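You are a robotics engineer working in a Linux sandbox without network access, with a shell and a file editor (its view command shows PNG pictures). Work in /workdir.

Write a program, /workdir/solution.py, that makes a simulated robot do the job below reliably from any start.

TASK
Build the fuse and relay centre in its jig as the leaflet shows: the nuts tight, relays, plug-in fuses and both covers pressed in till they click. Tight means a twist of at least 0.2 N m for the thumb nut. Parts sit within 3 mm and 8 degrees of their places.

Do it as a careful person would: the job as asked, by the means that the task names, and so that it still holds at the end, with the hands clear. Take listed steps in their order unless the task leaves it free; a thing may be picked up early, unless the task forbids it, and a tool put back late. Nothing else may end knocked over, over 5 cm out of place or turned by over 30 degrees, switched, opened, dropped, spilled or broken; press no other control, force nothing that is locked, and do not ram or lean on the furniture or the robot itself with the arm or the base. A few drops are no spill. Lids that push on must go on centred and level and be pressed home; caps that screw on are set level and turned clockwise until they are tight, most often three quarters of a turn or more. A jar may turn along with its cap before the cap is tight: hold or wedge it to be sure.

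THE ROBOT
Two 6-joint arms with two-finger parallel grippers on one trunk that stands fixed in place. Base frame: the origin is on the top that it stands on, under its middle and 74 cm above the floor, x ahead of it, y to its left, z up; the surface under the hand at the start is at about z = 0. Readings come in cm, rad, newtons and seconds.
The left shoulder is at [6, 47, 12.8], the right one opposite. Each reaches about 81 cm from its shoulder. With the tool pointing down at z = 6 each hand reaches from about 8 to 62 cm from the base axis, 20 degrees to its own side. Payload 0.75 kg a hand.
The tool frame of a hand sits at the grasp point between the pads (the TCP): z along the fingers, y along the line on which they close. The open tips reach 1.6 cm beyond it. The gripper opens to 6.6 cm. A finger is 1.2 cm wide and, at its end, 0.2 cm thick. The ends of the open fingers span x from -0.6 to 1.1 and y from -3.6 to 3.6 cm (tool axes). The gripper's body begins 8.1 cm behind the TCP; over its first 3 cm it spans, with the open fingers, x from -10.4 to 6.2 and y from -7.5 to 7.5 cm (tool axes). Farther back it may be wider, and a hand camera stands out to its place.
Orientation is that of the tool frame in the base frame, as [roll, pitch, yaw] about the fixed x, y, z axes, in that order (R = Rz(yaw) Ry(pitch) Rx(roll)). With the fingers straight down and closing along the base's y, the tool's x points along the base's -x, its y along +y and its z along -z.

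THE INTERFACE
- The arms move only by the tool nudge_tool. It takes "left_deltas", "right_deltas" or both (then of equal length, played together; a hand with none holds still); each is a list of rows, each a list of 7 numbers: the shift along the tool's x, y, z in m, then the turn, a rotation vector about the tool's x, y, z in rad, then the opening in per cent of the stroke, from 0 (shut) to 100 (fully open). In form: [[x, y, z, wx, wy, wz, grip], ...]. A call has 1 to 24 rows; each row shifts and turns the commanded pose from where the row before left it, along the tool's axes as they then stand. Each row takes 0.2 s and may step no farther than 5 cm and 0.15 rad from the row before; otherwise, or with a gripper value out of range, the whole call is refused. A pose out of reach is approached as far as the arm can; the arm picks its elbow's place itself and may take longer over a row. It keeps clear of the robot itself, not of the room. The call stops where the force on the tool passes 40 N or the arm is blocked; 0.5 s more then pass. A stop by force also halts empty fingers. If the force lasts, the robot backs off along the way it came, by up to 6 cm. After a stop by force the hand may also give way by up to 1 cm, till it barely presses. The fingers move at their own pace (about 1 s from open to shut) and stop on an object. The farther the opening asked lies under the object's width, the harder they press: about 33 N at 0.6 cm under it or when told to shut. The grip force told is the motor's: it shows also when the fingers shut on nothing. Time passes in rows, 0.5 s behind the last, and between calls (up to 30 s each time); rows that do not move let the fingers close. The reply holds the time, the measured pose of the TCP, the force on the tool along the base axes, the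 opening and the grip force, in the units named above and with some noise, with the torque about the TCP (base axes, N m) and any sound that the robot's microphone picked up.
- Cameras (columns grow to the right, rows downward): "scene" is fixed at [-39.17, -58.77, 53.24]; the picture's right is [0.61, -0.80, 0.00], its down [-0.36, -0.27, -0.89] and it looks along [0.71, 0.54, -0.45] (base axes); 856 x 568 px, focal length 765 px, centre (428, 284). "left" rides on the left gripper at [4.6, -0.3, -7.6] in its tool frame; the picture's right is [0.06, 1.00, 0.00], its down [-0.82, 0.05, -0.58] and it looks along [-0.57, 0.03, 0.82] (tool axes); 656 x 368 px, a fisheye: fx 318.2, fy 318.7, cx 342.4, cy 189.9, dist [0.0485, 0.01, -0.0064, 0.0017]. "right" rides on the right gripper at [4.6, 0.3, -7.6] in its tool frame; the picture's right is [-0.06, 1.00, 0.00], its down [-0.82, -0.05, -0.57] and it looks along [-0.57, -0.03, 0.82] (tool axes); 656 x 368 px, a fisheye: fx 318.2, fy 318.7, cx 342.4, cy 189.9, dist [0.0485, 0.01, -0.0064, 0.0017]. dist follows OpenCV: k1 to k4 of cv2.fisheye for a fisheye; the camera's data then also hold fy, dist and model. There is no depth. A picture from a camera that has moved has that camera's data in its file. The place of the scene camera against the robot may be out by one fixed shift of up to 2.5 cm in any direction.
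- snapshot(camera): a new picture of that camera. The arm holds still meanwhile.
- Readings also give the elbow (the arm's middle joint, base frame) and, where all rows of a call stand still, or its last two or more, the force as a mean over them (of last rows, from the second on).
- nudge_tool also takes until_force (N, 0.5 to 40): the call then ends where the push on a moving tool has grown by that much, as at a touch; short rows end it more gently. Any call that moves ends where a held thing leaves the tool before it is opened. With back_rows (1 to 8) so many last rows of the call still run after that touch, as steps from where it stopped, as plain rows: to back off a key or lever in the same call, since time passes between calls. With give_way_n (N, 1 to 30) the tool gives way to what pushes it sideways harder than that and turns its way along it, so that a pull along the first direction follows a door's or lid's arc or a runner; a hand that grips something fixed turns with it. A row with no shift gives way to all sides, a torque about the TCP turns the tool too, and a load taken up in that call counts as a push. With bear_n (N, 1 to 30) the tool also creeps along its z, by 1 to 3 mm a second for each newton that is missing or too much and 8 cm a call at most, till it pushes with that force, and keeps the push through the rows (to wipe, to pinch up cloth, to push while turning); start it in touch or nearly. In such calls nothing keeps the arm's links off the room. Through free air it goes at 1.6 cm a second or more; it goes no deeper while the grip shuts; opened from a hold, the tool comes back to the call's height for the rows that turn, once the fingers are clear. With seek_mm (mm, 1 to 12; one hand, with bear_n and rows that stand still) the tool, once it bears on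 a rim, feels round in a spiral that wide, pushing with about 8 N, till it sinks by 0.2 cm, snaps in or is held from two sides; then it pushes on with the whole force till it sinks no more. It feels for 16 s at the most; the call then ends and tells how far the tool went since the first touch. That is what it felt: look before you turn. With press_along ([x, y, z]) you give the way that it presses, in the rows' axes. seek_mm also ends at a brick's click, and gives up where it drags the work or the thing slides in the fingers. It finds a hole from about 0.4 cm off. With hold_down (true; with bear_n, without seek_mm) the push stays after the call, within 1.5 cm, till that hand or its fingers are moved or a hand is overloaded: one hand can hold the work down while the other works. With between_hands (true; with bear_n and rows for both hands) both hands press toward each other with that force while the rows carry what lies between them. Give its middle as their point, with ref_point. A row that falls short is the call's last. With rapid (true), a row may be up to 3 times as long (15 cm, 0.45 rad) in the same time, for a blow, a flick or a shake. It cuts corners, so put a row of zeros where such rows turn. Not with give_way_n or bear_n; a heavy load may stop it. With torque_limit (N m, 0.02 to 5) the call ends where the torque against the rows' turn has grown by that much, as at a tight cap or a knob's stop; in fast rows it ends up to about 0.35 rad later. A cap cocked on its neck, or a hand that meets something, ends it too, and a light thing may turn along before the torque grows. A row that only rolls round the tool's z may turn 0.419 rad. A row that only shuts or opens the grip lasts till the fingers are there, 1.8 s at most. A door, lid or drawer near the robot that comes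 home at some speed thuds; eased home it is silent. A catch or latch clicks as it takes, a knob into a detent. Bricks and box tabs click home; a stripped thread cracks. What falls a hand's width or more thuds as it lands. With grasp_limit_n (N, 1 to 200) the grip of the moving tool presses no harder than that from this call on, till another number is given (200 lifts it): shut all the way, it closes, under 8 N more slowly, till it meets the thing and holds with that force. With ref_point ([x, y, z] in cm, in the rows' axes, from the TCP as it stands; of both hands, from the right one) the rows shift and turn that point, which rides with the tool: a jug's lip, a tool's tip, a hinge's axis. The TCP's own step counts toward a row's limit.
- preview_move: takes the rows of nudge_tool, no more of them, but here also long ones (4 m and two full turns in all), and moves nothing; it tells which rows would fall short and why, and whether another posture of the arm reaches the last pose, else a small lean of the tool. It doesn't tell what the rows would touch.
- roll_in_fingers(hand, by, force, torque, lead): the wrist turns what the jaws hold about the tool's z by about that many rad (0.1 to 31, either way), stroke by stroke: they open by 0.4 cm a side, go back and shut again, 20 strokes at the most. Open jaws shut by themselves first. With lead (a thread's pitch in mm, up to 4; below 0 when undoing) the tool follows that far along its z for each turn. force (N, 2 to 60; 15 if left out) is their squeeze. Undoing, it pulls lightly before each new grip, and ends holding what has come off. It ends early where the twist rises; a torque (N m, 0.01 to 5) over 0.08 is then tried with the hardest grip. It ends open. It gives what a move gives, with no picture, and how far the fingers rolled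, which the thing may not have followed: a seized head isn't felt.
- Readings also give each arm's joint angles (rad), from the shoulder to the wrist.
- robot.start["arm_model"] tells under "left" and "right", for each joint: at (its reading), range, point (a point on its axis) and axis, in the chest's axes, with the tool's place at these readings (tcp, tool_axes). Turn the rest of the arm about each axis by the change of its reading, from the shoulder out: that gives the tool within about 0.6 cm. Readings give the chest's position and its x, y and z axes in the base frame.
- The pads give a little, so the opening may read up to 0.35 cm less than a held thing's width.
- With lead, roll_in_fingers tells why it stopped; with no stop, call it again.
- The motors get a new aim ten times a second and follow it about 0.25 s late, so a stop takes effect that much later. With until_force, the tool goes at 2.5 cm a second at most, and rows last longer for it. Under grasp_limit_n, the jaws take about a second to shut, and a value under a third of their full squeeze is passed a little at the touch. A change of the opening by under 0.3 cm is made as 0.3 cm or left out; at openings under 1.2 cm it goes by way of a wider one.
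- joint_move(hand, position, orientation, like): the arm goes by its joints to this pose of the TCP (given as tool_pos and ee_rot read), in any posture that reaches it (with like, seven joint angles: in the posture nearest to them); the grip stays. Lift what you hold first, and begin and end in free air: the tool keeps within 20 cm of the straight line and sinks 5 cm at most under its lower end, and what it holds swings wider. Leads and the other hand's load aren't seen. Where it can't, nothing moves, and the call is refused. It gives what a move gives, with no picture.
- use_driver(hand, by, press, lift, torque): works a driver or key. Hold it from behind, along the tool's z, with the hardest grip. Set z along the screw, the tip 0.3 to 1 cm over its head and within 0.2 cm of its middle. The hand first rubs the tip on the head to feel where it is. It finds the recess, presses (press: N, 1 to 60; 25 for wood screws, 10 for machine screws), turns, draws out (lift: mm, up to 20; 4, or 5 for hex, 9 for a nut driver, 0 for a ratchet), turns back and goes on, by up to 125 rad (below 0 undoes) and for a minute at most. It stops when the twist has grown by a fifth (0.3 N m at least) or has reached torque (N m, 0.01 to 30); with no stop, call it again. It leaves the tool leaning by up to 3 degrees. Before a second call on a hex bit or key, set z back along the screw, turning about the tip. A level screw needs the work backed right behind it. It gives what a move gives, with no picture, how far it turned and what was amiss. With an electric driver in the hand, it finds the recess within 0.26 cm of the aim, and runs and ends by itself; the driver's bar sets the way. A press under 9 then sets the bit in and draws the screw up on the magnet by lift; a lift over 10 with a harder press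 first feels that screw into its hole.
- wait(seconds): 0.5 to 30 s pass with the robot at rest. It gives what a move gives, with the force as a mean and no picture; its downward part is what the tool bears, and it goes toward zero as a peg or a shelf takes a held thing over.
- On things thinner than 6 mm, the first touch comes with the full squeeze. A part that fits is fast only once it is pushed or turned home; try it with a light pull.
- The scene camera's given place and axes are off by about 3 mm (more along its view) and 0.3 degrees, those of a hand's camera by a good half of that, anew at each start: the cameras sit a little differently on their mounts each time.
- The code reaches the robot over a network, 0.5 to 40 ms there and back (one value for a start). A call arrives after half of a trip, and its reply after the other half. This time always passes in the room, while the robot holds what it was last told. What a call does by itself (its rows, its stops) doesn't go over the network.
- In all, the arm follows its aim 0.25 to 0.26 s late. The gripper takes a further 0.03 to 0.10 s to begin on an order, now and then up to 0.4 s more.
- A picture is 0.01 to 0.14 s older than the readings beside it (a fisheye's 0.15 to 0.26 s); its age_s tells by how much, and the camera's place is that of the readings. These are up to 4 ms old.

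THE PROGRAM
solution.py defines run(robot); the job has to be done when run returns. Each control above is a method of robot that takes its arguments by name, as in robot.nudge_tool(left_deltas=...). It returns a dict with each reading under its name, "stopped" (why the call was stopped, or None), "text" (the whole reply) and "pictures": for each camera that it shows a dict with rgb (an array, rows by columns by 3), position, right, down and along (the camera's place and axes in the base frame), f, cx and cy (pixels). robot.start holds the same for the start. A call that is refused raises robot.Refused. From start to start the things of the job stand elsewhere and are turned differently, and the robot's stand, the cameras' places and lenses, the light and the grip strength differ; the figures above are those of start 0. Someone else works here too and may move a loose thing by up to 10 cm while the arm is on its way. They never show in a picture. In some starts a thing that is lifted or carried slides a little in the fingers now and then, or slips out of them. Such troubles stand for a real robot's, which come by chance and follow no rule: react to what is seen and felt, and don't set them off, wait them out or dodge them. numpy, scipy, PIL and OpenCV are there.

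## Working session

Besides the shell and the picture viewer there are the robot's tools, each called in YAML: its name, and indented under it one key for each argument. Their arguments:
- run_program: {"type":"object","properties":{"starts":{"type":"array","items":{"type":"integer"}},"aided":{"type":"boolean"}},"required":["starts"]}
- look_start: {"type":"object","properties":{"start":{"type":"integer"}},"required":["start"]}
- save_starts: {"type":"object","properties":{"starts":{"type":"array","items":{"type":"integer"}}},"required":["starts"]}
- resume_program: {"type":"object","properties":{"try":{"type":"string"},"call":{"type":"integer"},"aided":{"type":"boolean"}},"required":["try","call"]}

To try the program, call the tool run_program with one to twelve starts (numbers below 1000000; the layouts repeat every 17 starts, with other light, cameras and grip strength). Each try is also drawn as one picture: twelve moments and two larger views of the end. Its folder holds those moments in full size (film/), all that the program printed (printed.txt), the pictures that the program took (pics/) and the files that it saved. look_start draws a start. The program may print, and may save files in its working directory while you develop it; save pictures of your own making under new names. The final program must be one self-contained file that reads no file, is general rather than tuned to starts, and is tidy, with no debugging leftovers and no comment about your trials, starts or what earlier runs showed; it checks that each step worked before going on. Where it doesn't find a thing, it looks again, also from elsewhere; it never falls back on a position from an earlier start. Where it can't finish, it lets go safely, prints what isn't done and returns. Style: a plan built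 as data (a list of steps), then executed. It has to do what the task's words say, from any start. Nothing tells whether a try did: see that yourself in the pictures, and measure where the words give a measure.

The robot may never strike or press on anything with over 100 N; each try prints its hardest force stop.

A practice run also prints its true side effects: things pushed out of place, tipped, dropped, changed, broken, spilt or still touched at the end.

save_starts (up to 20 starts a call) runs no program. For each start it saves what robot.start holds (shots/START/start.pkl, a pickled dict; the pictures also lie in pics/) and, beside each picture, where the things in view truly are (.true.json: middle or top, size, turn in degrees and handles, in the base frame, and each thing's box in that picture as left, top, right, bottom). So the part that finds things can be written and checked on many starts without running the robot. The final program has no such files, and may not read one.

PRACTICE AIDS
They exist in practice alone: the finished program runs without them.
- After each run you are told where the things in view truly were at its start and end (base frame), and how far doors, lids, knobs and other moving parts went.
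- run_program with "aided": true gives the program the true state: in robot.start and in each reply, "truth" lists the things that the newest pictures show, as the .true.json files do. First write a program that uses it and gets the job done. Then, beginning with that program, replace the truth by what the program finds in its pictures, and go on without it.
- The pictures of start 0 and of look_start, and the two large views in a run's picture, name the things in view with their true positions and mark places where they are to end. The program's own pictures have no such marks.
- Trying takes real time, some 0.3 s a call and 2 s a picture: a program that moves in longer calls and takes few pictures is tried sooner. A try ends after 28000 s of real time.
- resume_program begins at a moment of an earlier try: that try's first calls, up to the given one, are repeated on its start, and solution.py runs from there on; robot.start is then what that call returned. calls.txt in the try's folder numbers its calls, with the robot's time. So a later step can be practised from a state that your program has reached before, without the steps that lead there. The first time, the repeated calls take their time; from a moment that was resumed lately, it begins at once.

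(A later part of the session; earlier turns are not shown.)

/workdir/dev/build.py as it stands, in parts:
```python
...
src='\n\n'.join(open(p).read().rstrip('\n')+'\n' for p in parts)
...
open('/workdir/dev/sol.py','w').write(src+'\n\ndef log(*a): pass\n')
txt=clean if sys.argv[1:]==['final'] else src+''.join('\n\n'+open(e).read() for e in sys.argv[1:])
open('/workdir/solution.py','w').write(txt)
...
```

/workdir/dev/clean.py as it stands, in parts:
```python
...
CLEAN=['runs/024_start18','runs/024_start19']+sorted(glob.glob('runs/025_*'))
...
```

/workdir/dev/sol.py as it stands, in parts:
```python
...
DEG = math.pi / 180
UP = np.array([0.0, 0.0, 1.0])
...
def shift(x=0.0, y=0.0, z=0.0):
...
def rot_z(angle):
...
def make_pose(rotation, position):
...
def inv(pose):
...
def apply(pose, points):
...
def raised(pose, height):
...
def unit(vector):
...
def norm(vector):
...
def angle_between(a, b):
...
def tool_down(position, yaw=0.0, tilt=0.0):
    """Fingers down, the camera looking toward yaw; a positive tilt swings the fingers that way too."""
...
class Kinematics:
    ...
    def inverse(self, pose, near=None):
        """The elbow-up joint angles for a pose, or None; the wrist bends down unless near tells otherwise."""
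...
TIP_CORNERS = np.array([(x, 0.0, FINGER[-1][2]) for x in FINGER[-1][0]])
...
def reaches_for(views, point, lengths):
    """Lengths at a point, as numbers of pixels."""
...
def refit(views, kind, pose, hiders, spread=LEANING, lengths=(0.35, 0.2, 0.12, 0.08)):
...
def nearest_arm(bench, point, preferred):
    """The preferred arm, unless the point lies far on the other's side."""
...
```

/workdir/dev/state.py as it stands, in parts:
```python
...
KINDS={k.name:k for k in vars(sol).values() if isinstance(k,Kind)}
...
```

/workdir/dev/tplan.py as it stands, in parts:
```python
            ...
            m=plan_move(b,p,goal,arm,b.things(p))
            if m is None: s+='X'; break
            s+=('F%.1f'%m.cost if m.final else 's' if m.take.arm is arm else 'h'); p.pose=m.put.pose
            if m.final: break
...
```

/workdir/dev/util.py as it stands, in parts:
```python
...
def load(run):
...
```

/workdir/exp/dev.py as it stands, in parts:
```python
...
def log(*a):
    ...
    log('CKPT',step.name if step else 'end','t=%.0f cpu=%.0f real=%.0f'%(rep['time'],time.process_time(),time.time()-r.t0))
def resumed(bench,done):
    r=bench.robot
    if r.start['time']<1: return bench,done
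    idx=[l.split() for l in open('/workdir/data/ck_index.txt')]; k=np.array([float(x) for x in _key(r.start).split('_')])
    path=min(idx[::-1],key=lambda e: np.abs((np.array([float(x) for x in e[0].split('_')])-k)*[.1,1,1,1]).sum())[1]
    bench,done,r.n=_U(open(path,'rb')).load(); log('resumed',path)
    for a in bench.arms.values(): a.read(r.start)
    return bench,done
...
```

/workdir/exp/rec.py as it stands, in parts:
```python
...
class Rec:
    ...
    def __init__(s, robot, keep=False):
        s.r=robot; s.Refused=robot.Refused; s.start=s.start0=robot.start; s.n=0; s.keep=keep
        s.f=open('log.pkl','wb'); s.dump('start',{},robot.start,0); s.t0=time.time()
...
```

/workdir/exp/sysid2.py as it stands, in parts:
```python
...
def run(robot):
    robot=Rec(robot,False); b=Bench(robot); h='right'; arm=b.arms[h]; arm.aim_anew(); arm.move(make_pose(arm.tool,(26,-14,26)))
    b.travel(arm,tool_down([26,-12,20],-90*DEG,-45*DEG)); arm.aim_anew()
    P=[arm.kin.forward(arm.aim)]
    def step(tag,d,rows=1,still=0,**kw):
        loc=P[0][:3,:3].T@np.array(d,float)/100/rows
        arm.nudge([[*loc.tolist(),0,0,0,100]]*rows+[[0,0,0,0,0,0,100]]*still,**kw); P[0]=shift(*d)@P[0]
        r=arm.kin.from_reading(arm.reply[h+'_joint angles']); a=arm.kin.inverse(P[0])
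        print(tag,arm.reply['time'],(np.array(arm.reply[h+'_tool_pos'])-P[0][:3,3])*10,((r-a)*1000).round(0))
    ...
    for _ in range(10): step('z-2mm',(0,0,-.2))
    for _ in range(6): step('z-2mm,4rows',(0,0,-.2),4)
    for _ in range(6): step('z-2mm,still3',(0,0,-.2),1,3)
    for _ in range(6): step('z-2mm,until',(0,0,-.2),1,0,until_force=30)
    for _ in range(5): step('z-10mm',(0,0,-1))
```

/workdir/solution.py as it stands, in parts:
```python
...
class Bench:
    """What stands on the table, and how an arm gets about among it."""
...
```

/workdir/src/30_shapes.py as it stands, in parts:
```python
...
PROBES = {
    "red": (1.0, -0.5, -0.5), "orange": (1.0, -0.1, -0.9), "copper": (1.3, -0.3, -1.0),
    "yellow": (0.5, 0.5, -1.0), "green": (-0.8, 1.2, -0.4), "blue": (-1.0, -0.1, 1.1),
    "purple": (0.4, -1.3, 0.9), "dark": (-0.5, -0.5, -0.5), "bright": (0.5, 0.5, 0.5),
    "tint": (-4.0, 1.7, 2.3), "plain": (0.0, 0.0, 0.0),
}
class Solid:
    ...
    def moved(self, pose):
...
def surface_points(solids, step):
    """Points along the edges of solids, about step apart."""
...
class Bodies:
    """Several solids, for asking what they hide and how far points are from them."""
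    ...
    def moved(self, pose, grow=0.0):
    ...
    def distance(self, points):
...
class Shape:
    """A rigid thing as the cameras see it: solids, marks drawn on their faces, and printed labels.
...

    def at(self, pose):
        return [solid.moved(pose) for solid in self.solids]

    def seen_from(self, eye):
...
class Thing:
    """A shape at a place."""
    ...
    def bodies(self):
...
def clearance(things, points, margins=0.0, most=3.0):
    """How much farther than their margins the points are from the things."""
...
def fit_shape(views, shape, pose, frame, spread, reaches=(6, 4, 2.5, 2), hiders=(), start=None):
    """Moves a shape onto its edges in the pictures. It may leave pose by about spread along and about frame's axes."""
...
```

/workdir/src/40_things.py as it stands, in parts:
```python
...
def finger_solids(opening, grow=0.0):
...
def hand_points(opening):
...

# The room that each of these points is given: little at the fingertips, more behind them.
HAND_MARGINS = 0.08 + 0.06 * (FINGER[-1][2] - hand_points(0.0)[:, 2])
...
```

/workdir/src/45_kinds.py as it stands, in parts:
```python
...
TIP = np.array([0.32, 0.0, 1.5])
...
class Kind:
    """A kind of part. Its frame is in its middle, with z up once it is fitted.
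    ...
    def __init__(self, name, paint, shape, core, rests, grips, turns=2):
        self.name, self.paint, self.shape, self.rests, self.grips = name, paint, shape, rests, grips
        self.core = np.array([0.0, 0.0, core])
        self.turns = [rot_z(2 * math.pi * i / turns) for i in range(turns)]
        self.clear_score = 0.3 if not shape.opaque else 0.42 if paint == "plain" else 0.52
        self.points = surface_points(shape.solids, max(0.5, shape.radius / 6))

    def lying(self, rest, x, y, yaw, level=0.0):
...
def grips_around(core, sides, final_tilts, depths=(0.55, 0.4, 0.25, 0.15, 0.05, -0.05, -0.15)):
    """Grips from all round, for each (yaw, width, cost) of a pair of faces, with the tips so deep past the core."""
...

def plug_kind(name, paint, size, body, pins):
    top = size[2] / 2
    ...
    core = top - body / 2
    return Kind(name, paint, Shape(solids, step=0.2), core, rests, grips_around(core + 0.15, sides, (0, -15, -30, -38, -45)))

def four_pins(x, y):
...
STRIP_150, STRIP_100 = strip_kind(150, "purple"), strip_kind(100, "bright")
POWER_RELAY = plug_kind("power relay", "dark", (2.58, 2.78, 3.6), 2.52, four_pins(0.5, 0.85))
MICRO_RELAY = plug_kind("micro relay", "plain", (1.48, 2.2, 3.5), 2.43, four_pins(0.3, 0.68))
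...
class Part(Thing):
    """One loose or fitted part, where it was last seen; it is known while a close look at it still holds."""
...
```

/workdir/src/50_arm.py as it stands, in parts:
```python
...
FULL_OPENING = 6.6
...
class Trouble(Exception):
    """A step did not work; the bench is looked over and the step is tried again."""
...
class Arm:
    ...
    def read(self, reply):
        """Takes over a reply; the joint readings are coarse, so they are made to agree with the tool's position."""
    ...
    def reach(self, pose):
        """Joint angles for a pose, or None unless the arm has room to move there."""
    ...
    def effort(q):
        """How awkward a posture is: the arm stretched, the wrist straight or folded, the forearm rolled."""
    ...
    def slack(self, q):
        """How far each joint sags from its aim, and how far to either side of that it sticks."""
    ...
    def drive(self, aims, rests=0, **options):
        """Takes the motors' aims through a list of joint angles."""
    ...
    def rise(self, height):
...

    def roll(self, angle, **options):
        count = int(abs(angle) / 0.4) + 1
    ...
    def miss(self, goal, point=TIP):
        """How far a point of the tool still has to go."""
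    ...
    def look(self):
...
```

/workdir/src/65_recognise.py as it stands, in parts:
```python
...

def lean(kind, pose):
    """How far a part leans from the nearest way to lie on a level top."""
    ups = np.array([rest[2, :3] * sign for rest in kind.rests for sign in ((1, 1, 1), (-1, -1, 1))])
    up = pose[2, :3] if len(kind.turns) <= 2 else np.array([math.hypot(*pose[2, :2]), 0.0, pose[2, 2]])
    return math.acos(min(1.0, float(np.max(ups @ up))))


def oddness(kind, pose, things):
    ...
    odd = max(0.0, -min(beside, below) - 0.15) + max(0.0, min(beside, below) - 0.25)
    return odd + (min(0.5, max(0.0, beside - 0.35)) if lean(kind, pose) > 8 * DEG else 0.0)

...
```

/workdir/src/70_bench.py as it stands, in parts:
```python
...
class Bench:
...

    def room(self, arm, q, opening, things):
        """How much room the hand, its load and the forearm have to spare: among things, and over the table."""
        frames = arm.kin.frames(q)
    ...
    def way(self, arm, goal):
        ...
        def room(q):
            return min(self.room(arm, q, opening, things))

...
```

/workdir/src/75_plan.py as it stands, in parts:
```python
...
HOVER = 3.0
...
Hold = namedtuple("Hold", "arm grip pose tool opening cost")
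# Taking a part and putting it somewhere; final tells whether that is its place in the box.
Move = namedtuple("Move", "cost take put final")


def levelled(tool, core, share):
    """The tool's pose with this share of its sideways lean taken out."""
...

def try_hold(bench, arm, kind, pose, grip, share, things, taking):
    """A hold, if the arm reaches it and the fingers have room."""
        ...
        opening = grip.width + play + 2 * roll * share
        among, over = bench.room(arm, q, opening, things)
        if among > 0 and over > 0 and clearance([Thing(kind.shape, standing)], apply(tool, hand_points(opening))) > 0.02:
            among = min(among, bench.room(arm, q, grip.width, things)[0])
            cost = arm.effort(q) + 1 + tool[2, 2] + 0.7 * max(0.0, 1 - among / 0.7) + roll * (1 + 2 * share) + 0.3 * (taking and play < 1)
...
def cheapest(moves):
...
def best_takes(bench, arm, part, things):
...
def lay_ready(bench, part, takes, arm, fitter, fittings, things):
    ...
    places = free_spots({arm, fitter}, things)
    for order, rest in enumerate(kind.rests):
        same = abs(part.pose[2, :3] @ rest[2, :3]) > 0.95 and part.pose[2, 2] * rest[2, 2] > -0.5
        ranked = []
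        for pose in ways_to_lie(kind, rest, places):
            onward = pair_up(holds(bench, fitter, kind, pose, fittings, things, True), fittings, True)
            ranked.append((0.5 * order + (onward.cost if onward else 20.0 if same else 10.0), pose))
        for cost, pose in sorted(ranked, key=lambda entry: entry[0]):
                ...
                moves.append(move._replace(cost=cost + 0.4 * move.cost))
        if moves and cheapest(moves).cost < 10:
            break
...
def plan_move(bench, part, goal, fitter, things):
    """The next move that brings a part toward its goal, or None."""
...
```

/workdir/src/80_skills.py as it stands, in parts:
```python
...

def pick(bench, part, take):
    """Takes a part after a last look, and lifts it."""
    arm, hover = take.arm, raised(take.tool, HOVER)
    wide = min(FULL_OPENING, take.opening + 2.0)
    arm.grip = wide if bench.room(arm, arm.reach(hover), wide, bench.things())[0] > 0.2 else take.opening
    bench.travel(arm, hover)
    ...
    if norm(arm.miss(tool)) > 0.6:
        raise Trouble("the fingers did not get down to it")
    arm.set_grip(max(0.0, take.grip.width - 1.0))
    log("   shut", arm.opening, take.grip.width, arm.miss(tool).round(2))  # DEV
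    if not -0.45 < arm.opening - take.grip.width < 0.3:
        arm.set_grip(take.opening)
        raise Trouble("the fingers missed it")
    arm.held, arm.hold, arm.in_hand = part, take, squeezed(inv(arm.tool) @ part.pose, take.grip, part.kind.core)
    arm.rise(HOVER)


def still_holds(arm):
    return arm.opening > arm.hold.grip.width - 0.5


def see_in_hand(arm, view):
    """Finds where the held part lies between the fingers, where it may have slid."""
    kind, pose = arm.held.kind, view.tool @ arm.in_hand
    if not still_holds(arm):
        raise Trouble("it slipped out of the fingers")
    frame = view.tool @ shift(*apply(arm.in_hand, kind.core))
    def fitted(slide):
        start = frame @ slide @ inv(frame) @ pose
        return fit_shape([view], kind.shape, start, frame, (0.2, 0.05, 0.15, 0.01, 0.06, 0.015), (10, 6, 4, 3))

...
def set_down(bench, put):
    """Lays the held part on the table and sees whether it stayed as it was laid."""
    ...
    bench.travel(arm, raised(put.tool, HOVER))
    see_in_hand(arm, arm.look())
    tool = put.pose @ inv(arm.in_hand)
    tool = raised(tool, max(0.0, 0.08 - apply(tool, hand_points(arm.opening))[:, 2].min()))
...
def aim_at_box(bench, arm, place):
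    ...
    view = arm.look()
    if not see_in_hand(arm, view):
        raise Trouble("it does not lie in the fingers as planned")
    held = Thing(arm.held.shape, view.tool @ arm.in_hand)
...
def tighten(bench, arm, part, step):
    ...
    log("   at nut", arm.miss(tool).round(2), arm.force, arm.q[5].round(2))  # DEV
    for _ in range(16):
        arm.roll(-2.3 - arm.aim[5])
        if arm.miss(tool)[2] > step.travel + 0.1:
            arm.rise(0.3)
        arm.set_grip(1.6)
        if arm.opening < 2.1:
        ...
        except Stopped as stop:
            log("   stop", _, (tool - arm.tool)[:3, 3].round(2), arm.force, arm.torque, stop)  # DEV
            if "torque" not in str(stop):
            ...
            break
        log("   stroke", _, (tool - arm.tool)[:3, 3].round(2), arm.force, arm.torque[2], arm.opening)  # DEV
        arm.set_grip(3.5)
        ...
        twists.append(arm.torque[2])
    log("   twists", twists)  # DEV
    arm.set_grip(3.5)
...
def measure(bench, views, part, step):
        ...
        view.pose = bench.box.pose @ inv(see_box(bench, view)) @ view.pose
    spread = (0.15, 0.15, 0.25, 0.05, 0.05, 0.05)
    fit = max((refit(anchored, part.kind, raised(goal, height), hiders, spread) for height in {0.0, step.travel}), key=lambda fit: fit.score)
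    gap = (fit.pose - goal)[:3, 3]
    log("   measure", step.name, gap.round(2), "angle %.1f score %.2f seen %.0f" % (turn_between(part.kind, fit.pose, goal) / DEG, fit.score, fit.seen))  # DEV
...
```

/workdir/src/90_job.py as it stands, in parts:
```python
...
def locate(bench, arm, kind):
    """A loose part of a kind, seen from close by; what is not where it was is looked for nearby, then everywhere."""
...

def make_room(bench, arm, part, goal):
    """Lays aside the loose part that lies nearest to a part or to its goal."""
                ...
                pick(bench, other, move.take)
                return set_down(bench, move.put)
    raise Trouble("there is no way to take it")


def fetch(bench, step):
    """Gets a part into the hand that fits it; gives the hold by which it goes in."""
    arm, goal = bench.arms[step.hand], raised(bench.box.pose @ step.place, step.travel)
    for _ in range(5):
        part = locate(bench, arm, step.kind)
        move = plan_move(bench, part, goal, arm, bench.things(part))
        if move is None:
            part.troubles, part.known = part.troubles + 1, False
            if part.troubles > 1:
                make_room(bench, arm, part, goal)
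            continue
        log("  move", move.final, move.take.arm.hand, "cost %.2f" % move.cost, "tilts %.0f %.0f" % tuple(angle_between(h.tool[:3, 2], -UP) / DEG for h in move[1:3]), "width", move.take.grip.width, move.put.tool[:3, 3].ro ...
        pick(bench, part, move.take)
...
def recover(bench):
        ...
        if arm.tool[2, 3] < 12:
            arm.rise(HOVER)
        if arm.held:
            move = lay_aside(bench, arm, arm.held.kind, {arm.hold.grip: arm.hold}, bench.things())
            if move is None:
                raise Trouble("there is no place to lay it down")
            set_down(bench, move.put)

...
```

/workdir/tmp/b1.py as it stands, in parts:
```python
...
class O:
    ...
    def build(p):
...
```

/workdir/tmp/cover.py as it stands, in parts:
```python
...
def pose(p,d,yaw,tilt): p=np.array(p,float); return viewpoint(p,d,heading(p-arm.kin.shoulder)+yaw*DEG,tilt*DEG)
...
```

View /workdir/tmp/m.png

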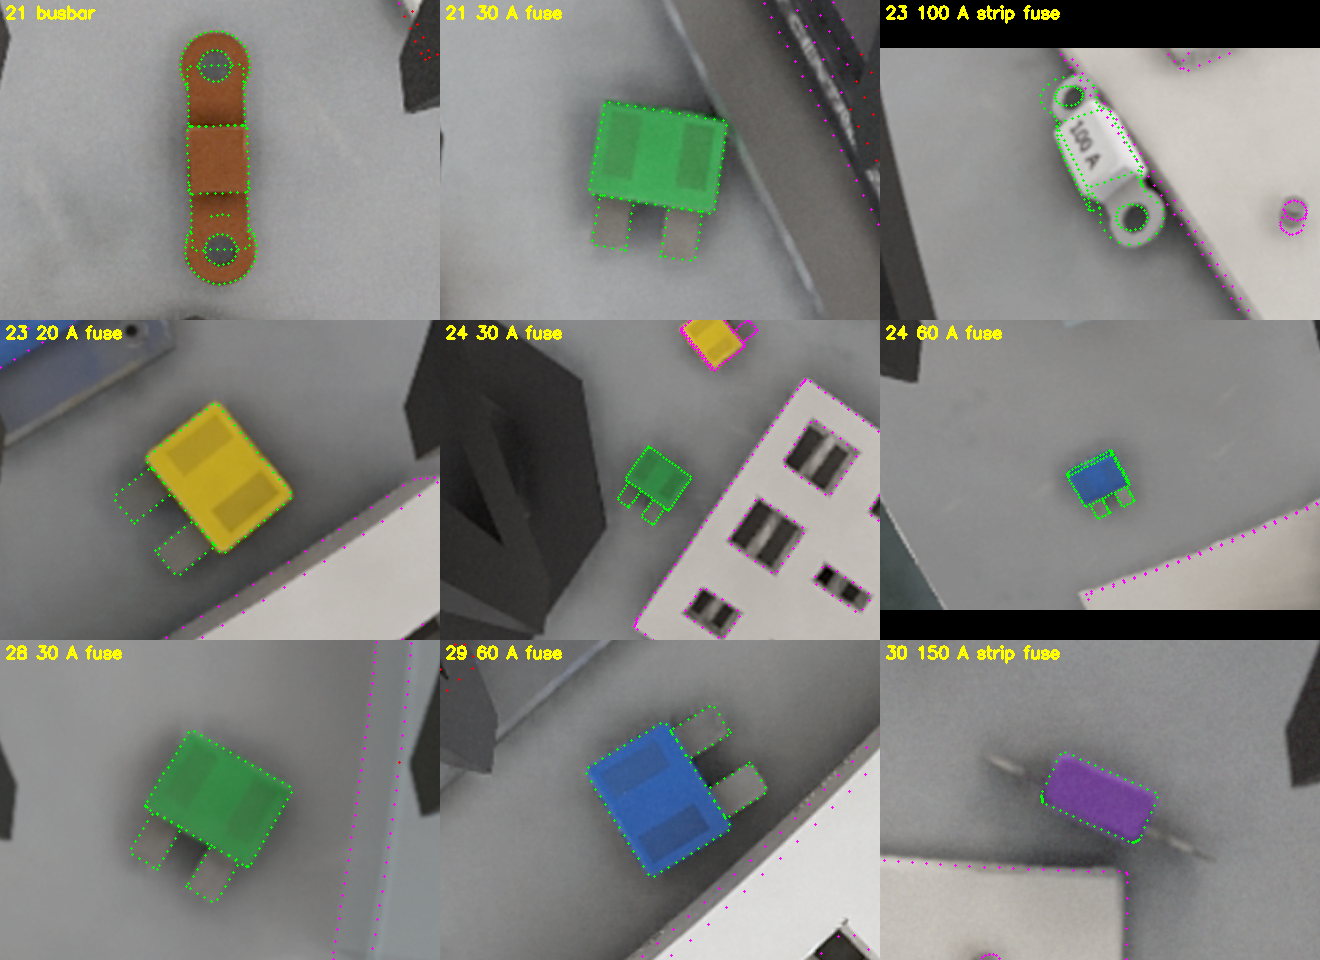

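```bash
cd /workdir
python3 - <<'EOF'
def sub(p,a,b,n=1):
    s=open(p).read(); assert a in s,(p,a); open(p,'w').write(s.replace(a,b,n))
sub('src/70_bench.py','''    def room(self, arm, q, opening, things):
        """How much room the hand, its load and the forearm have to spare: among things, and over the table."""''','''    def room(self, arm, q, opening, things, loaded=False):
        """How much room the hand and the forearm have to spare: among things, and over the table."""''')
sub('src/70_bench.py','        if arm.held:\n            load','        if loaded:\n            load')
sub('src/70_bench.py','self.room(arm, q, opening, things))','self.room(arm, q, opening, things, bool(arm.held)))')
sub('src/50_arm.py','''    def roll(self''','''    def hang(self, position):
        """Aims the joints at the middle of their slack for this place of the tool, so that it goes along with a thing."""
        q = self.kin.inverse(make_pose(self.tool, position), self.joints) - self.offsets
        self.drive([np.append((q - self.slack(q)[0])[:5], self.aim[5])])

    def roll(self''')
sub('src/80_skills.py','''    for _ in range(16):
        arm.roll(-2.3 - arm.aim[5])
        if arm.miss(tool)[2] > step.travel + 0.1:
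            arm.rise(0.3)
''','''    for stroke in range(16):
        arm.roll(-2.3 - arm.aim[5])
        if stroke % 3 == 0:
            arm.hang(tool[:3, 3] - min(0.06 * stroke, 0.5) * UP)
''')
sub('src/80_skills.py','log("   stop", _,','log("   stop", stroke,')
sub('src/80_skills.py','log("   stroke", _,','log("   stroke", stroke,')
sub('src/80_skills.py','log("   twists", twists)','log("   twists", np.array(twists))')
sub('src/80_skills.py','''def pick(bench, part, take):
    """Takes a part after a last look, and lifts it."""
    arm, hover = take.arm, raised(take.tool, HOVER)
    wide = min(FULL_OPENING, take.opening + 2.0)
''','''def come_down(bench, part, take):
    """Brings the fingers down to a part, by a last look at it; gives the tool's pose there."""
    arm, hover = take.arm, raised(take.tool, HOVER)
    wide = min(FULL_OPENING, max(5.0, take.opening + 2.0))
''')
sub('src/80_skills.py','''        raise Trouble("the fingers did not get down to it")
''','''        raise Trouble("the fingers did not get down to it")
    return tool


def drag(bench, part, hold, way):
    """Draws a part over the table with the shut fingertips on top of it."""
    tool = raised(come_down(bench, part, hold), -0.45)
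    hold.arm.move(tool, free=False)
    log("   bears", hold.arm.miss(tool).round(2), hold.arm.force)  # DEV
    hold.arm.move(shift(*way) @ tool, 0.7, free=False)
    log("   dragged", hold.arm.miss(shift(*way) @ tool).round(2), hold.arm.force)  # DEV
    hold.arm.rise(HOVER)
    part.pose = shift(*way) @ part.pose


def pick(bench, part, take):
    """Takes a part and lifts it."""
    arm, tool = take.arm, come_down(bench, part, take)
''')
sub('src/80_skills.py','''    arm.rise(HOVER)


def still_holds''','''    arm.rise(HOVER)
    if not see_in_hand(arm, arm.look(), part.shape):
        raise Trouble("it does not lie in the fingers as planned")


def still_holds''')
sub('src/80_skills.py','def see_in_hand(arm, view):','def see_in_hand(arm, view, shape):')
sub('src/80_skills.py','fit_shape([view], kind.shape, start','fit_shape([view], shape, start')
sub('src/80_skills.py','    see_in_hand(arm, arm.look())\n    tool = put','    see_in_hand(arm, arm.look(), part.shape)\n    tool = put')
sub('src/80_skills.py','''    if not see_in_hand(arm, view):
        raise''','''    if not see_in_hand(arm, view, arm.held.kind.on_box):
        raise''')
sub('src/80_skills.py','''    spread = (0.15, 0.15, 0.25, 0.05, 0.05, 0.05)
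    fit = max((refit(anchored, part.kind, raised(goal, height), hiders, spread) for height in {0.0, step.travel}), key=lambda fit: fit.score)
''','''    spread, reaches = (0.15, 0.15, 0.25, 0.05, 0.05, 0.05), reaches_for(views, goal[:3, 3], (0.35, 0.2, 0.12, 0.08))
    starts = [raised(goal, height) for height in {0.0, step.travel}]
    fit = max((fit_shape(anchored, part.kind.on_box, start, shift(*start[:3, 3]), spread, reaches, hiders) for start in starts),
              key=lambda fit: fit.score)
''')
sub('src/30_shapes.py','''    def at(self, pose):
        return [solid.moved(pose) for solid in self.solids]
''','''    def against_dark(self):
        """The shape as it shows in front of something dark, where its own dark outlines may be lighter or darker."""
        other = copy.copy(self)
        other.probes = self.probes * np.any(self.probes != PROBES["dark"], axis=1, keepdims=True)
        return other
''')
sub('src/45_kinds.py','''        self.core = np.array([0.0, 0.0, core])
''','''        self.core, self.on_box = np.array([0.0, 0.0, core]), shape.against_dark()
''')
sub('src/45_kinds.py','def plug_kind(name, paint, size, body, pins):','def plug_kind(name, paint, size, body, pins, labels=()):')
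sub('src/45_kinds.py','Kind(name, paint, Shape(solids, step=0.2), core, rests, grips_around(core + 0.15','Kind(name, paint, Shape(solids, (), labels, 0.2), core, rests, grips_around(core + 0.15')
sub('src/45_kinds.py','2.52, four_pins(0.5, 0.85))','2.52, four_pins(0.5, 0.85), [(0.0, 0.0, 1.8, 0.24, 0.62)])')
s=open('src/75_plan.py').read()
s+='''

def ways_out(bench, arm, part, things):
    """Shifts over the table that bring a part into the open, those that let it be taken first."""
    points, ranked = apply(part.pose, part.kind.points), []
    least = min(clearance(things, points), 0.3) - 0.2
    for way in (apply(rot_z(yaw * DEG), (length, 0.0, 0.0)) for yaw in range(0, 360, 20) for length in (2.0, 4.0, 7.0)):
        if all(clearance(things, points + share * way) > least for share in np.linspace(0, 1, 7)[1:]):
            away = norm((part.core + way - arm.kin.shoulder)[:2])
            ranked.append((0.15 * abs(away - 40) + 0.15 * norm(way) - clearance(things, points + way), way))
    ways = [way for _, way in sorted(ranked, key=lambda entry: entry[0])[:10]]
    return sorted(ways, key=lambda way: not best_takes(bench, arm, Part(part.kind, shift(*way) @ part.pose), things))


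def plan_drag(bench, arm, part, ways, things):
    """A hold with the shut fingertips on top of a part, and the first of these shifts that it has room for; or None."""
    column = part.core + np.outer(np.arange(0.0, 4.0, 0.05), UP)
    top = column[np.flatnonzero(part.bodies.distance(column) < 0.05).max(initial=0)]

    def cost(tool):
        q = arm.reach(tool)
        among = bench.room(arm, q, 0.0, things)[0] if q is not None else -1.0
        return arm.effort(q) + 3 * (1 + tool[2, 2]) + max(0.0, 1 - among) if among > 0 else math.inf

    tools = [tool_down((0, 0, 0), yaw * DEG, tilt * DEG) for tilt in range(-45, 46, 15) for yaw in range(0, 360, 15)]
    tools = [shift(*(top - min(apply(tool, TIP_CORNERS), key=lambda corner: corner[2]) * UP - apply(tool, TIP) * (1, 1, 0))) @ tool for tool in tools]
    tools = [tool for tool in sorted(tools, key=cost)[:25] if cost(tool) < math.inf]
    for way in ways:
        for tool in tools:
            if all(cost(shift(*step) @ tool) < math.inf for step in (HOVER * UP, way / 2, way, way + HOVER * UP)):
                return Hold(arm, None, part.pose, tool, 0.0, 0.0), way
    return None
'''
open('src/75_plan.py','w').write(s)
sub('src/75_plan.py','''# Taking a part and putting it somewhere; final tells whether that is its place in the box.
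Move = namedtuple("Move", "cost take put final")
''','''# Taking a part and putting it somewhere; final tells whether that is its place in the box.
Move = namedtuple("Move", "cost take put final")
# What is added to a move's cost when it only turns a part over, and when it does not even do that.
TURNED_OVER, NO_BETTER = 10.0, 20.0
''')
sub('src/75_plan.py','20.0 if same else 10.0','NO_BETTER if same else TURNED_OVER')
sub('src/75_plan.py','cheapest(moves).cost < 10:','cheapest(moves).cost < TURNED_OVER:')
sub('src/90_job.py','''    for _ in range(5):
        part = locate(bench, arm, step.kind)
        move = plan_move(bench, part, goal, arm, bench.things(part))
        if move is None:
            part.troubles, part.known = part.troubles + 1, False
            if part.troubles > 1:
                make_room(bench, arm, part, goal)
            continue
''','''    for _ in range(6):
        part = locate(bench, arm, step.kind)
        move = plan_move(bench, part, goal, arm, bench.things(part))
        if (move is None or move.cost > NO_BETTER) and shift_about(bench, arm, part, move is not None):
            continue
        if move is None:
            make_room(bench, arm, part, goal)
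            continue
''')
sub('src/90_job.py','''        set_down(bench, move.put)
    raise Trouble("there is no way to take it")


def recover''','''        set_down(bench, move.put)
        part.known &= move.cost < TURNED_OVER
    raise Trouble("there is no way to take it")


def recover''')
sub('src/90_job.py','''def make_room(''','''def shift_about(bench, arm, part, roll):
    """Rolls a part that lies on its edge over, or else draws it into the open; tells whether that could be done."""
    arm, things = nearest_arm(bench, part.core, arm), bench.things(part)
    if roll:
        ways = [-2.8 * unit(part.pose[:3, 2] * (1, 1, 0))] if abs(part.pose[2, 2]) < 0.5 else []
    else:
        ways = [] if best_takes(bench, arm, part, things) else ways_out(bench, arm, part, things)
    planned = plan_drag(bench, arm, part, ways, things)
    log("  drag", part.kind.name, planned and planned[1].round(1))  # DEV
    if planned:
        drag(bench, part, *planned)
    return bool(planned)


def make_room(''')
sub('dev/tplan.py',"            if m is None: s+='X'; break\n","""            if m is None or m.cost>NO_BETTER:
                a=nearest_arm(b,p.core,arm); th=b.things(p); t0=time.time()
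                ways=[-2.8 * unit(p.pose[:3, 2] * (1, 1, 0))] if m else ways_out(b,a,p,th)
                d=plan_drag(b,a,p,ways,th); print('   drag',step.name,len(ways),d and (d[1].round(1),(angle_between(d[0].tool[:3,2],-UP)/DEG)),'%.1fs'%(time.time()-t0))
                if d is None: s+='X'; break
                s+='d'; p.pose=shift(*d[1])@p.pose
                if m: break
                continue
""")
EOF
grep -n "\.at(" src/* dev/*.py | head; python3 dev/build.py exp/rec.py exp/dev.py;  export OMP_NUM_THREADS=1 OPENBLAS_NUM_THREADS=1; python3 dev/tplan.py 21 23 28 & python3 dev/tplan.py 24 29 30 > tmp/p.txt; wait; cat tmp/p.txt
```

```text
2271 lines
   drag busbar 10 (array([ 3.8, -1.4,  0. ]), 15.000000000427692) 1.0s
   drag 30 A fuse, far row 10 (array([-4.,  0.,  0.]), 0.00011459665254114654) 1.0s
   30 A fuse, far row dsF1.9 [21.2 -9.3  0.4] up [-1.   -0.01  0.  ]
21 dF0.4 F0.3 F0.5 F0.1 F0.2 sF0.1 F0.5 sF1.5 sF1.6 sF1.6 sF1.8 sF2.1 sF2.2 sF2.1 F2.0 dsF1.9 sF2.0 F0.1 F0.1 11s
   drag 100 A strip fuse 1 (array([ 1.4, -2.4, -0. ]), 0.00011459665254114654) 0.1s
   100 A strip fuse sd [28.4 35.   0.9] up [-0.   -0.09 -1.  ]
   drag 20 A fuse, far row 10 (array([1.9, 0.7, 0. ]), 0.00011459665254114654) 1.0s
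   20 A fuse, far row dsF1.9 [ 36.9 -27.2   0.4] up [-1.    0.02 -0.  ]
23 F0.8 F0.4 sd sF0.1 F0.2 F0.1 sF0.1 sF1.5 F2.3 F2.3 F1.8 dsF1.9 sF2.0 sF1.9 sF2.0 sF1.9 sF1.9 F0.1 F0.0 12s
   drag 30 A fuse, far row 10 (array([ 1.5, -1.3,  0. ]), 0.00011459665254114654) 0.5s
   30 A fuse, far row dsF1.9 [ 60.2 -34.9   0.6] up [-1.    0.   -0.01]
28 F0.4 F0.2 F1.9 F0.1 F0.1 F0.2 F0.1 F1.3 sF1.6 sF1.6 F2.3 sF1.9 sF2.0 sF1.9 sF2.0 dsF1.9 F2.0 F0.1 F0.1 7s
   drag 30 A fuse, near row 10 (array([-1.2,  6.9,  0. ]), 30.00000000019847) 0.6s
   30 A fuse, near row dsF2.1 [ 17.5 -40.    0.6] up [-1.    0.   -0.01]
   drag 60 A fuse, near row 10 (array([-1.9, -0.7,  0. ]), 15.000000000427717) 0.6s
   60 A fuse, near row dsF1.9 [ 65.1 -32.5  -0. ] up [-1.    0.01 -0.05]
24 F1.1 F0.2 F0.2 sF0.1 F0.2 F0.2 F0.2 F1.6 F1.6 sF1.7 sF1.8 sF2.0 dsF2.1 sF2.0 sF2.1 sF1.9 dsF1.9 F0.1 F0.1 9s
   drag 60 A fuse, near row 10 (array([1.9, 0.7, 0. ]), 0.00011459665254114654) 1.2s
   60 A fuse, near row dsF2.1 [ 29.  -17.6   0.5] up [-1.    0.01 -0.02]
29 F0.4 sF0.2 F1.1 F0.2 sF0.1 F0.2 F0.1 sF1.5 sF1.6 sF1.7 sF1.8 sF2.0 sF2.1 sF2.0 sF2.1 sF2.0 dsF2.1 F0.0 F0.1 11s
   drag 150 A strip fuse 1 (array([-0.,  0.,  0.]), 0.00011459665254114654) 0.1s
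   150 A strip fuse sd [13.6 13.3  0.8] up [-0.    0.99 -0.13]
30 F0.3 sd F0.8 F0.2 F0.1 F0.2 F0.2 F0.6 sF1.7 F1.7 sF1.7 sF1.9 sF2.0 sF1.9 F2.0 sF1.9 sF1.9 F0.1 F0.1 9s
```

```bash
cd /workdir; python3 - <<'EOF'
def sub(p,a,b,n=1):
    s=open(p).read(); assert a in s,(p,a); open(p,'w').write(s.replace(a,b,n))
sub('src/30_shapes.py','''    def against_dark''','''    def against_dark''')
sub('src/40_things.py','''# The room that each''','''@functools.lru_cache(100)
def finger_bodies(opening):
    return Bodies(finger_solids(opening))


# The room that each''')
sub('src/45_kinds.py','''        self.points = surface_points(shape.solids, max(0.5, shape.radius / 6))
''','''        self.points = surface_points(shape.solids, max(0.3, shape.radius / 9))
''')
sub('src/75_plan.py','''        among, over = bench.room(arm, q, opening, things)
        if among > 0 and over > 0 and clearance([Thing(kind.shape, standing)], apply(tool, hand_points(opening))) > 0.02:
            among''','''        among, over = bench.room(arm, q, opening, things)
        if among > 0 and over > 0 and straddles(kind, inv(standing) @ tool, opening):
            among''')
sub('src/75_plan.py','''def try_hold(''','''def straddles(kind, tool, opening):
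    """Whether the open fingers, at a pose in a part's frame, are clear of that part."""
    return (kind.shape.bodies.distance(apply(tool, hand_points(opening))).min() > 0.02
            and finger_bodies(round(opening, 1)).distance(apply(inv(tool), kind.points)).min() > 0.02)


def try_hold(''')
sub('src/75_plan.py','''    for order, rest in enumerate(kind.rests):
        same = abs(part.pose[2, :3] @ rest[2, :3]) > 0.95 and part.pose[2, 2] * rest[2, 2] > -0.5
        ranked''','''    now = np.argmin(leans(kind, part.pose))
    for order, rest in enumerate(kind.rests):
        ranked''')
sub('src/75_plan.py','NO_BETTER if same else TURNED_OVER','TURNED_OVER if order < now else NO_BETTER')
sub('src/65_recognise.py','''def lean(kind, pose):
    """How far a part leans from the nearest way to lie on a level top."""
    ups = np.array([rest[2, :3] * sign for rest in kind.rests for sign in ((1, 1, 1), (-1, -1, 1))])
    up = pose[2, :3] if len(kind.turns) <= 2 else np.array([math.hypot(*pose[2, :2]), 0.0, pose[2, 2]])
    return math.acos(min(1.0, float(np.max(ups @ up))))
''','''def leans(kind, pose):
    """How far a part leans from each of its ways to lie on a level top."""
    up = pose[2, :3] if len(kind.turns) <= 2 else np.array([math.hypot(*pose[2, :2]), 0.0, pose[2, 2]])
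    return [min(angle_between(rest[2, :3] * sign, up) for sign in ((1, 1, 1), (-1, -1, 1))) for rest in kind.rests]
''')
sub('src/65_recognise.py','lean(kind, pose) > 8','min(leans(kind, pose)) > 8')
EOF
python3 dev/build.py exp/rec.py exp/dev.py;  export OMP_NUM_THREADS=1 OPENBLAS_NUM_THREADS=1; python3 dev/tplan.py 23 & python3 dev/tplan.py 30 > tmp/p.txt; wait; cat tmp/p.txt; python3 -c "
import sys; sys.path.insert(0,'dev')
from state import *
print({k.name:len(k.points) for k in KINDS.values()})"
```

```text
2281 lines
   drag 100 A strip fuse 10 (array([2. , 3.5, 0. ]), 0.00011459665254114654) 1.3s
   drag 100 A strip fuse 1 (array([-0.3, -2.8,  0. ]), 0.00011459665254114654) 0.1s
   100 A strip fuse dd [28.4 35.   0.9] up [-0.   -0.09 -1.  ]
   drag 20 A fuse, far row 10 (array([1.9, 0.7, 0. ]), 0.00011459665254114654) 0.9s
   20 A fuse, far row dsF1.9 [ 36.9 -27.2   0.4] up [-1.    0.02 -0.  ]
23 F0.8 F0.4 dd sF0.1 F0.2 F0.1 sF0.1 sF1.5 F2.3 F2.3 F1.8 dsF1.9 sF2.0 sF1.9 sF2.0 sF1.9 sF1.9 F0.1 F0.0 12s
   drag 150 A strip fuse 1 (array([0.4, 2.8, 0. ]), 0.00011459665254114654) 0.1s
   150 A strip fuse d [13.6 13.3  0.8] up [-0.    0.99 -0.13]
30 F0.3 d F0.8 F0.2 F0.1 F0.2 F0.2 F0.6 sF1.7 F1.7 sF1.7 sF1.9 sF2.0 sF1.9 F2.0 sF1.9 sF1.9 F0.1 F0.1 8s
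{'busbar': 216, 'thumb nut': 240, '150 A strip fuse': 140, '100 A strip fuse': 140, 'power relay': 208, 'micro relay': 204, '20 A fuse': 116, '30 A fuse': 116, '40 A fuse': 116, '60 A fuse': 116, 'stud cover': 156, 'socket cover': 144}
```

resume_program:
  try: "027_start0"
  call: 635
  aided: true

```text
start 0: the program crashed; ended at 856 s after 0 calls; force stops 0; side effects: none; picture: runs/028_start0/film.png
truly, at the start (base frame, cm): copper busbar middle [37.4, 42.6, 2.0], turned -53.0 degrees; strip fuse middle [18.1, 18.9, 0.7], turned -57.0 degrees; strip fuse middle [43.0, 19.3, 0.7], turned 100.0 degrees; power relay middle [40.2, -13.2, 1.5], turned 21.0 degrees; power relay middle [17.6, -14.7, 1.3], turned -61.0 degrees; micro relay middle [20.9, -5.7, 0.8], turned -111.0 degrees; micro relay middle [9.3, -3.5, 0.8], turned 91.0 degrees; plug-in fuse middle [44.0, -12.0, 0.5], turned 33.0 degrees; plug-in fuse middle [42.6, 6.3, 0.5], turned 58.0 degrees; plug-in fuse middle [40.8, 0.0, 0.5], turned -20.0 degrees; plug-in fuse middle [15.9, -5.3, 0.5], turned -105.0 degrees; plug-in fuse middle [4.8, -21.7, 0.5], turned -119.0 degrees; plug-in fuse middle [35.1, -18.1, 0.5], turned -27.0 degrees; thumb nut middle [41.4, 31.9, 1.9], turned 162.0 degrees; thumb nut middle [33.9, 48.7, 1.1], turned -123.0 degrees; thumb nut middle [9.7, 25.7, 1.1], turned -129.0 degrees
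truly, at the end (base frame, cm): copper busbar middle [30.5, 14.1, 4.7], turned -90.0 degrees; strip fuse middle [33.1, 11.5, 4.6], turned -90.0 degrees; strip fuse middle [27.9, 11.6, 4.6], turned 89.0 degrees; power relay middle [40.2, -13.2, 1.5], turned 21.0 degrees; power relay middle [17.6, -14.7, 1.3], turned -61.0 degrees; micro relay middle [20.9, -5.7, 0.8], turned -111.0 degrees; micro relay middle [9.3, -3.5, 0.8], turned 91.0 degrees; plug-in fuse middle [44.0, -12.0, 0.5], turned 33.0 degrees; plug-in fuse middle [42.6, 6.3, 0.5], turned 58.0 degrees; plug-in fuse middle [40.8, 0.0, 0.5], turned -20.0 degrees; plug-in fuse middle [15.9, -5.3, 0.5], turned -105.0 degrees; plug-in fuse middle [4.8, -21.7, 0.5], turned -119.0 degrees; plug-in fuse middle [35.1, -18.1, 0.5], turned -27.0 degrees; thumb nut middle [33.1, 9.1, 5.5], turned 70.0 degrees; thumb nut middle [28.0, 14.2, 5.5], turned 60.0 degrees; thumb nut middle [33.2, 14.2, 5.5], turned -134.0 degrees
Traceback (most recent call last):
  File "solution.py", line 2280, in run
    try: _run(r)
         ~~~~^^^
  File "solution.py", line 2193, in run
    bench, done = Bench(robot), {}
                  ~~~~~^^^^^^^
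  File "solution.py", line 1320, in __init__
    self.arms = {hand: Arm(robot, hand) for hand in ("left", "right")}
                       ~~~^^^^^^^^^^^^^
  File "solution.py", line 816, in __init__
    self.read_mount = inv(self.kin.forward(self.q)) @ View(robot.start["pictures"][hand]).read_pose
                                                           ~~~~~~~~~~~~~~~~~~~~~~~^^^^^^
KeyError: 'left'

During handling of the above exception, another exception occurred:

Traceback (most recent call last):
  File "solution.py", line 2281, in run
    finally: print('END t=%.0f calls=%d cpu=%.0f real=%.0f'%(r.last['time'],r.n,time.process_time(),time.time()-r.t0))
                                                             ~~~~~~^^^^^^^^
TypeError: 'function' object is not subscriptable
```

```bash
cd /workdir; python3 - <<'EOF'
def sub(p,a,b,n=1):
    s=open(p).read(); assert a in s,(p,a); open(p,'w').write(s.replace(a,b,n))
sub('src/90_job.py','''    bench, done = Bench(robot), {}
    bench, done = resumed(bench, done)  # DEV
''','''    bench, done = Bench(robot), {}
''')
sub('dev/build.py',"txt=clean if","src=src.replace('bench, done = Bench(robot), {}','bench, done = resumed(robot)')\ntxt=clean if")
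sub('exp/dev.py','''def resumed(bench,done):
    r=bench.robot
    if r.start['time']<1: return bench,done''','''def resumed(r):
    if r.start['time']<1: return Bench(r),{}''')
sub('exp/rec.py',"s.start=s.start0=robot.start;","s.start=s.start0=s.last=robot.start;")
open('dev/build.py','a').write('''
import dis,builtins,types
G={'__name__':'chk'}; exec(compile(txt,'solution.py','exec'),G); used=set()
def walk(c):
    for i in dis.get_instructions(c):
        if i.opname in('LOAD_GLOBAL','LOAD_NAME'):
            used.add(i.argval)
            if i.opname=='LOAD_GLOBAL' and i.argval not in G and not hasattr(builtins,i.argval): print('UNDEFINED',i.argval,'in',c.co_name)
    for k in c.co_consts:
        if isinstance(k,types.CodeType): walk(k)
walk(compile(txt,'solution.py','exec'))
if sys.argv[1:]==['final']: print('unused:',[n for n in G if n not in used and not n.startswith('__') and n!='run'])
''')
EOF
python3 dev/build.py final; python3 dev/build.py exp/rec.py exp/dev.py
cat > tmp/smoke.py <<'EOF'
import sys,os,runpy; sys.path.insert(0,'/workdir/dev')
from util import *
run,n=sys.argv[1],int(sys.argv[2])
rep=[l[3] for l in load('/workdir/runs/'+run) if l[0]==n and 'time' in l[3]][0]
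os.makedirs('/workdir/tmp/sm',exist_ok=True); os.chdir('/workdir/tmp/sm')
class R:
    start=rep
    class Refused(Exception): pass
    def __getattr__(s,name):
        def f(**kw): print(name); sys.exit()
        return f
runpy.run_path('/workdir/solution.py')['run'](R())
EOF
python3 tmp/smoke.py 027_start0 635; cat tmp/sm/log.txt
```

```text
2175 lines
unused: ['between']
2279 lines
wait
END t=856 calls=635 cpu=1 real=0
 635 resumed /workdir/runs/027_start0/ck/635.pk
```

resume_program:
  try: "027_start0"
  call: 635
  aided: true

```text
start 0: the program ran to its end; ended at 938 s after 71 calls; force stops 0; side effects: none; picture: runs/029_start0/film.png
truly, at the start (base frame, cm): copper busbar middle [37.4, 42.6, 2.0], turned -53.0 degrees; strip fuse middle [18.1, 18.9, 0.7], turned -57.0 degrees; strip fuse middle [43.0, 19.3, 0.7], turned 100.0 degrees; power relay middle [40.2, -13.2, 1.5], turned 21.0 degrees; power relay middle [17.6, -14.7, 1.3], turned -61.0 degrees; micro relay middle [20.9, -5.7, 0.8], turned -111.0 degrees; micro relay middle [9.3, -3.5, 0.8], turned 91.0 degrees; plug-in fuse middle [44.0, -12.0, 0.5], turned 33.0 degrees; plug-in fuse middle [42.6, 6.3, 0.5], turned 58.0 degrees; plug-in fuse middle [40.8, 0.0, 0.5], turned -20.0 degrees; plug-in fuse middle [15.9, -5.3, 0.5], turned -105.0 degrees; plug-in fuse middle [4.8, -21.7, 0.5], turned -119.0 degrees; plug-in fuse middle [35.1, -18.1, 0.5], turned -27.0 degrees; thumb nut middle [41.4, 31.9, 1.9], turned 162.0 degrees; thumb nut middle [33.9, 48.7, 1.1], turned -123.0 degrees; thumb nut middle [9.7, 25.7, 1.1], turned -129.0 degrees
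truly, at the end (base frame, cm): copper busbar middle [30.5, 14.1, 4.7], turned -90.0 degrees; strip fuse middle [33.2, 11.6, 4.6], turned -90.0 degrees; strip fuse middle [27.9, 11.6, 4.6], turned 90.0 degrees; power relay middle [40.2, -13.2, 1.5], turned 21.0 degrees; power relay middle [33.1, 3.2, 3.8], turned -90.0 degrees; micro relay middle [20.9, -5.7, 0.8], turned -111.0 degrees; micro relay middle [9.3, -3.5, 0.8], turned 91.0 degrees; plug-in fuse middle [44.0, -12.0, 0.5], turned 33.0 degrees; plug-in fuse middle [42.6, 6.3, 0.5], turned 58.0 degrees; plug-in fuse middle [40.8, 0.0, 0.5], turned -20.0 degrees; plug-in fuse middle [15.9, -5.3, 0.5], turned -105.0 degrees; plug-in fuse middle [4.8, -21.7, 0.5], turned -119.0 degrees; plug-in fuse middle [35.1, -18.1, 0.5], turned -27.0 degrees; thumb nut middle [33.1, 9.1, 5.5], turned 70.0 degrees; thumb nut middle [28.0, 14.2, 5.5], turned 60.0 degrees; thumb nut middle [33.2, 14.2, 5.5], turned -133.0 degrees
695   TROUBLE power relay, far row it did not click
696   TROUBLE power relay, far row the arm cannot go straight there
697   TROUBLE power relay, far row the arm cannot go straight there
698   TROUBLE power relay, far row the arm cannot go straight there
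699   TROUBLE power relay, far row the arm cannot go straight there
700   TROUBLE power relay, far row the arm cannot go straight there
701   TROUBLE power relay, far row the arm cannot go straight there
702   TROUBLE power relay, far row the arm cannot go straight there
703   TROUBLE power relay, far row the arm cannot go straight there
704   TROUBLE power relay, far row the arm cannot go straight there
Stopped at power relay, far row: the arm cannot go straight there. Not done: power relay, far row; power relay, near row; micro relay, far row; micro relay, near row; 20 A fuse, far row; 30 A fuse, near row; 40 A fuse, far row; 20 A fuse, near row; 30 A fuse, far row; 60 A fuse, near row; stud cover; socket cover
END t=938 calls=706 cpu=5 real=114
```

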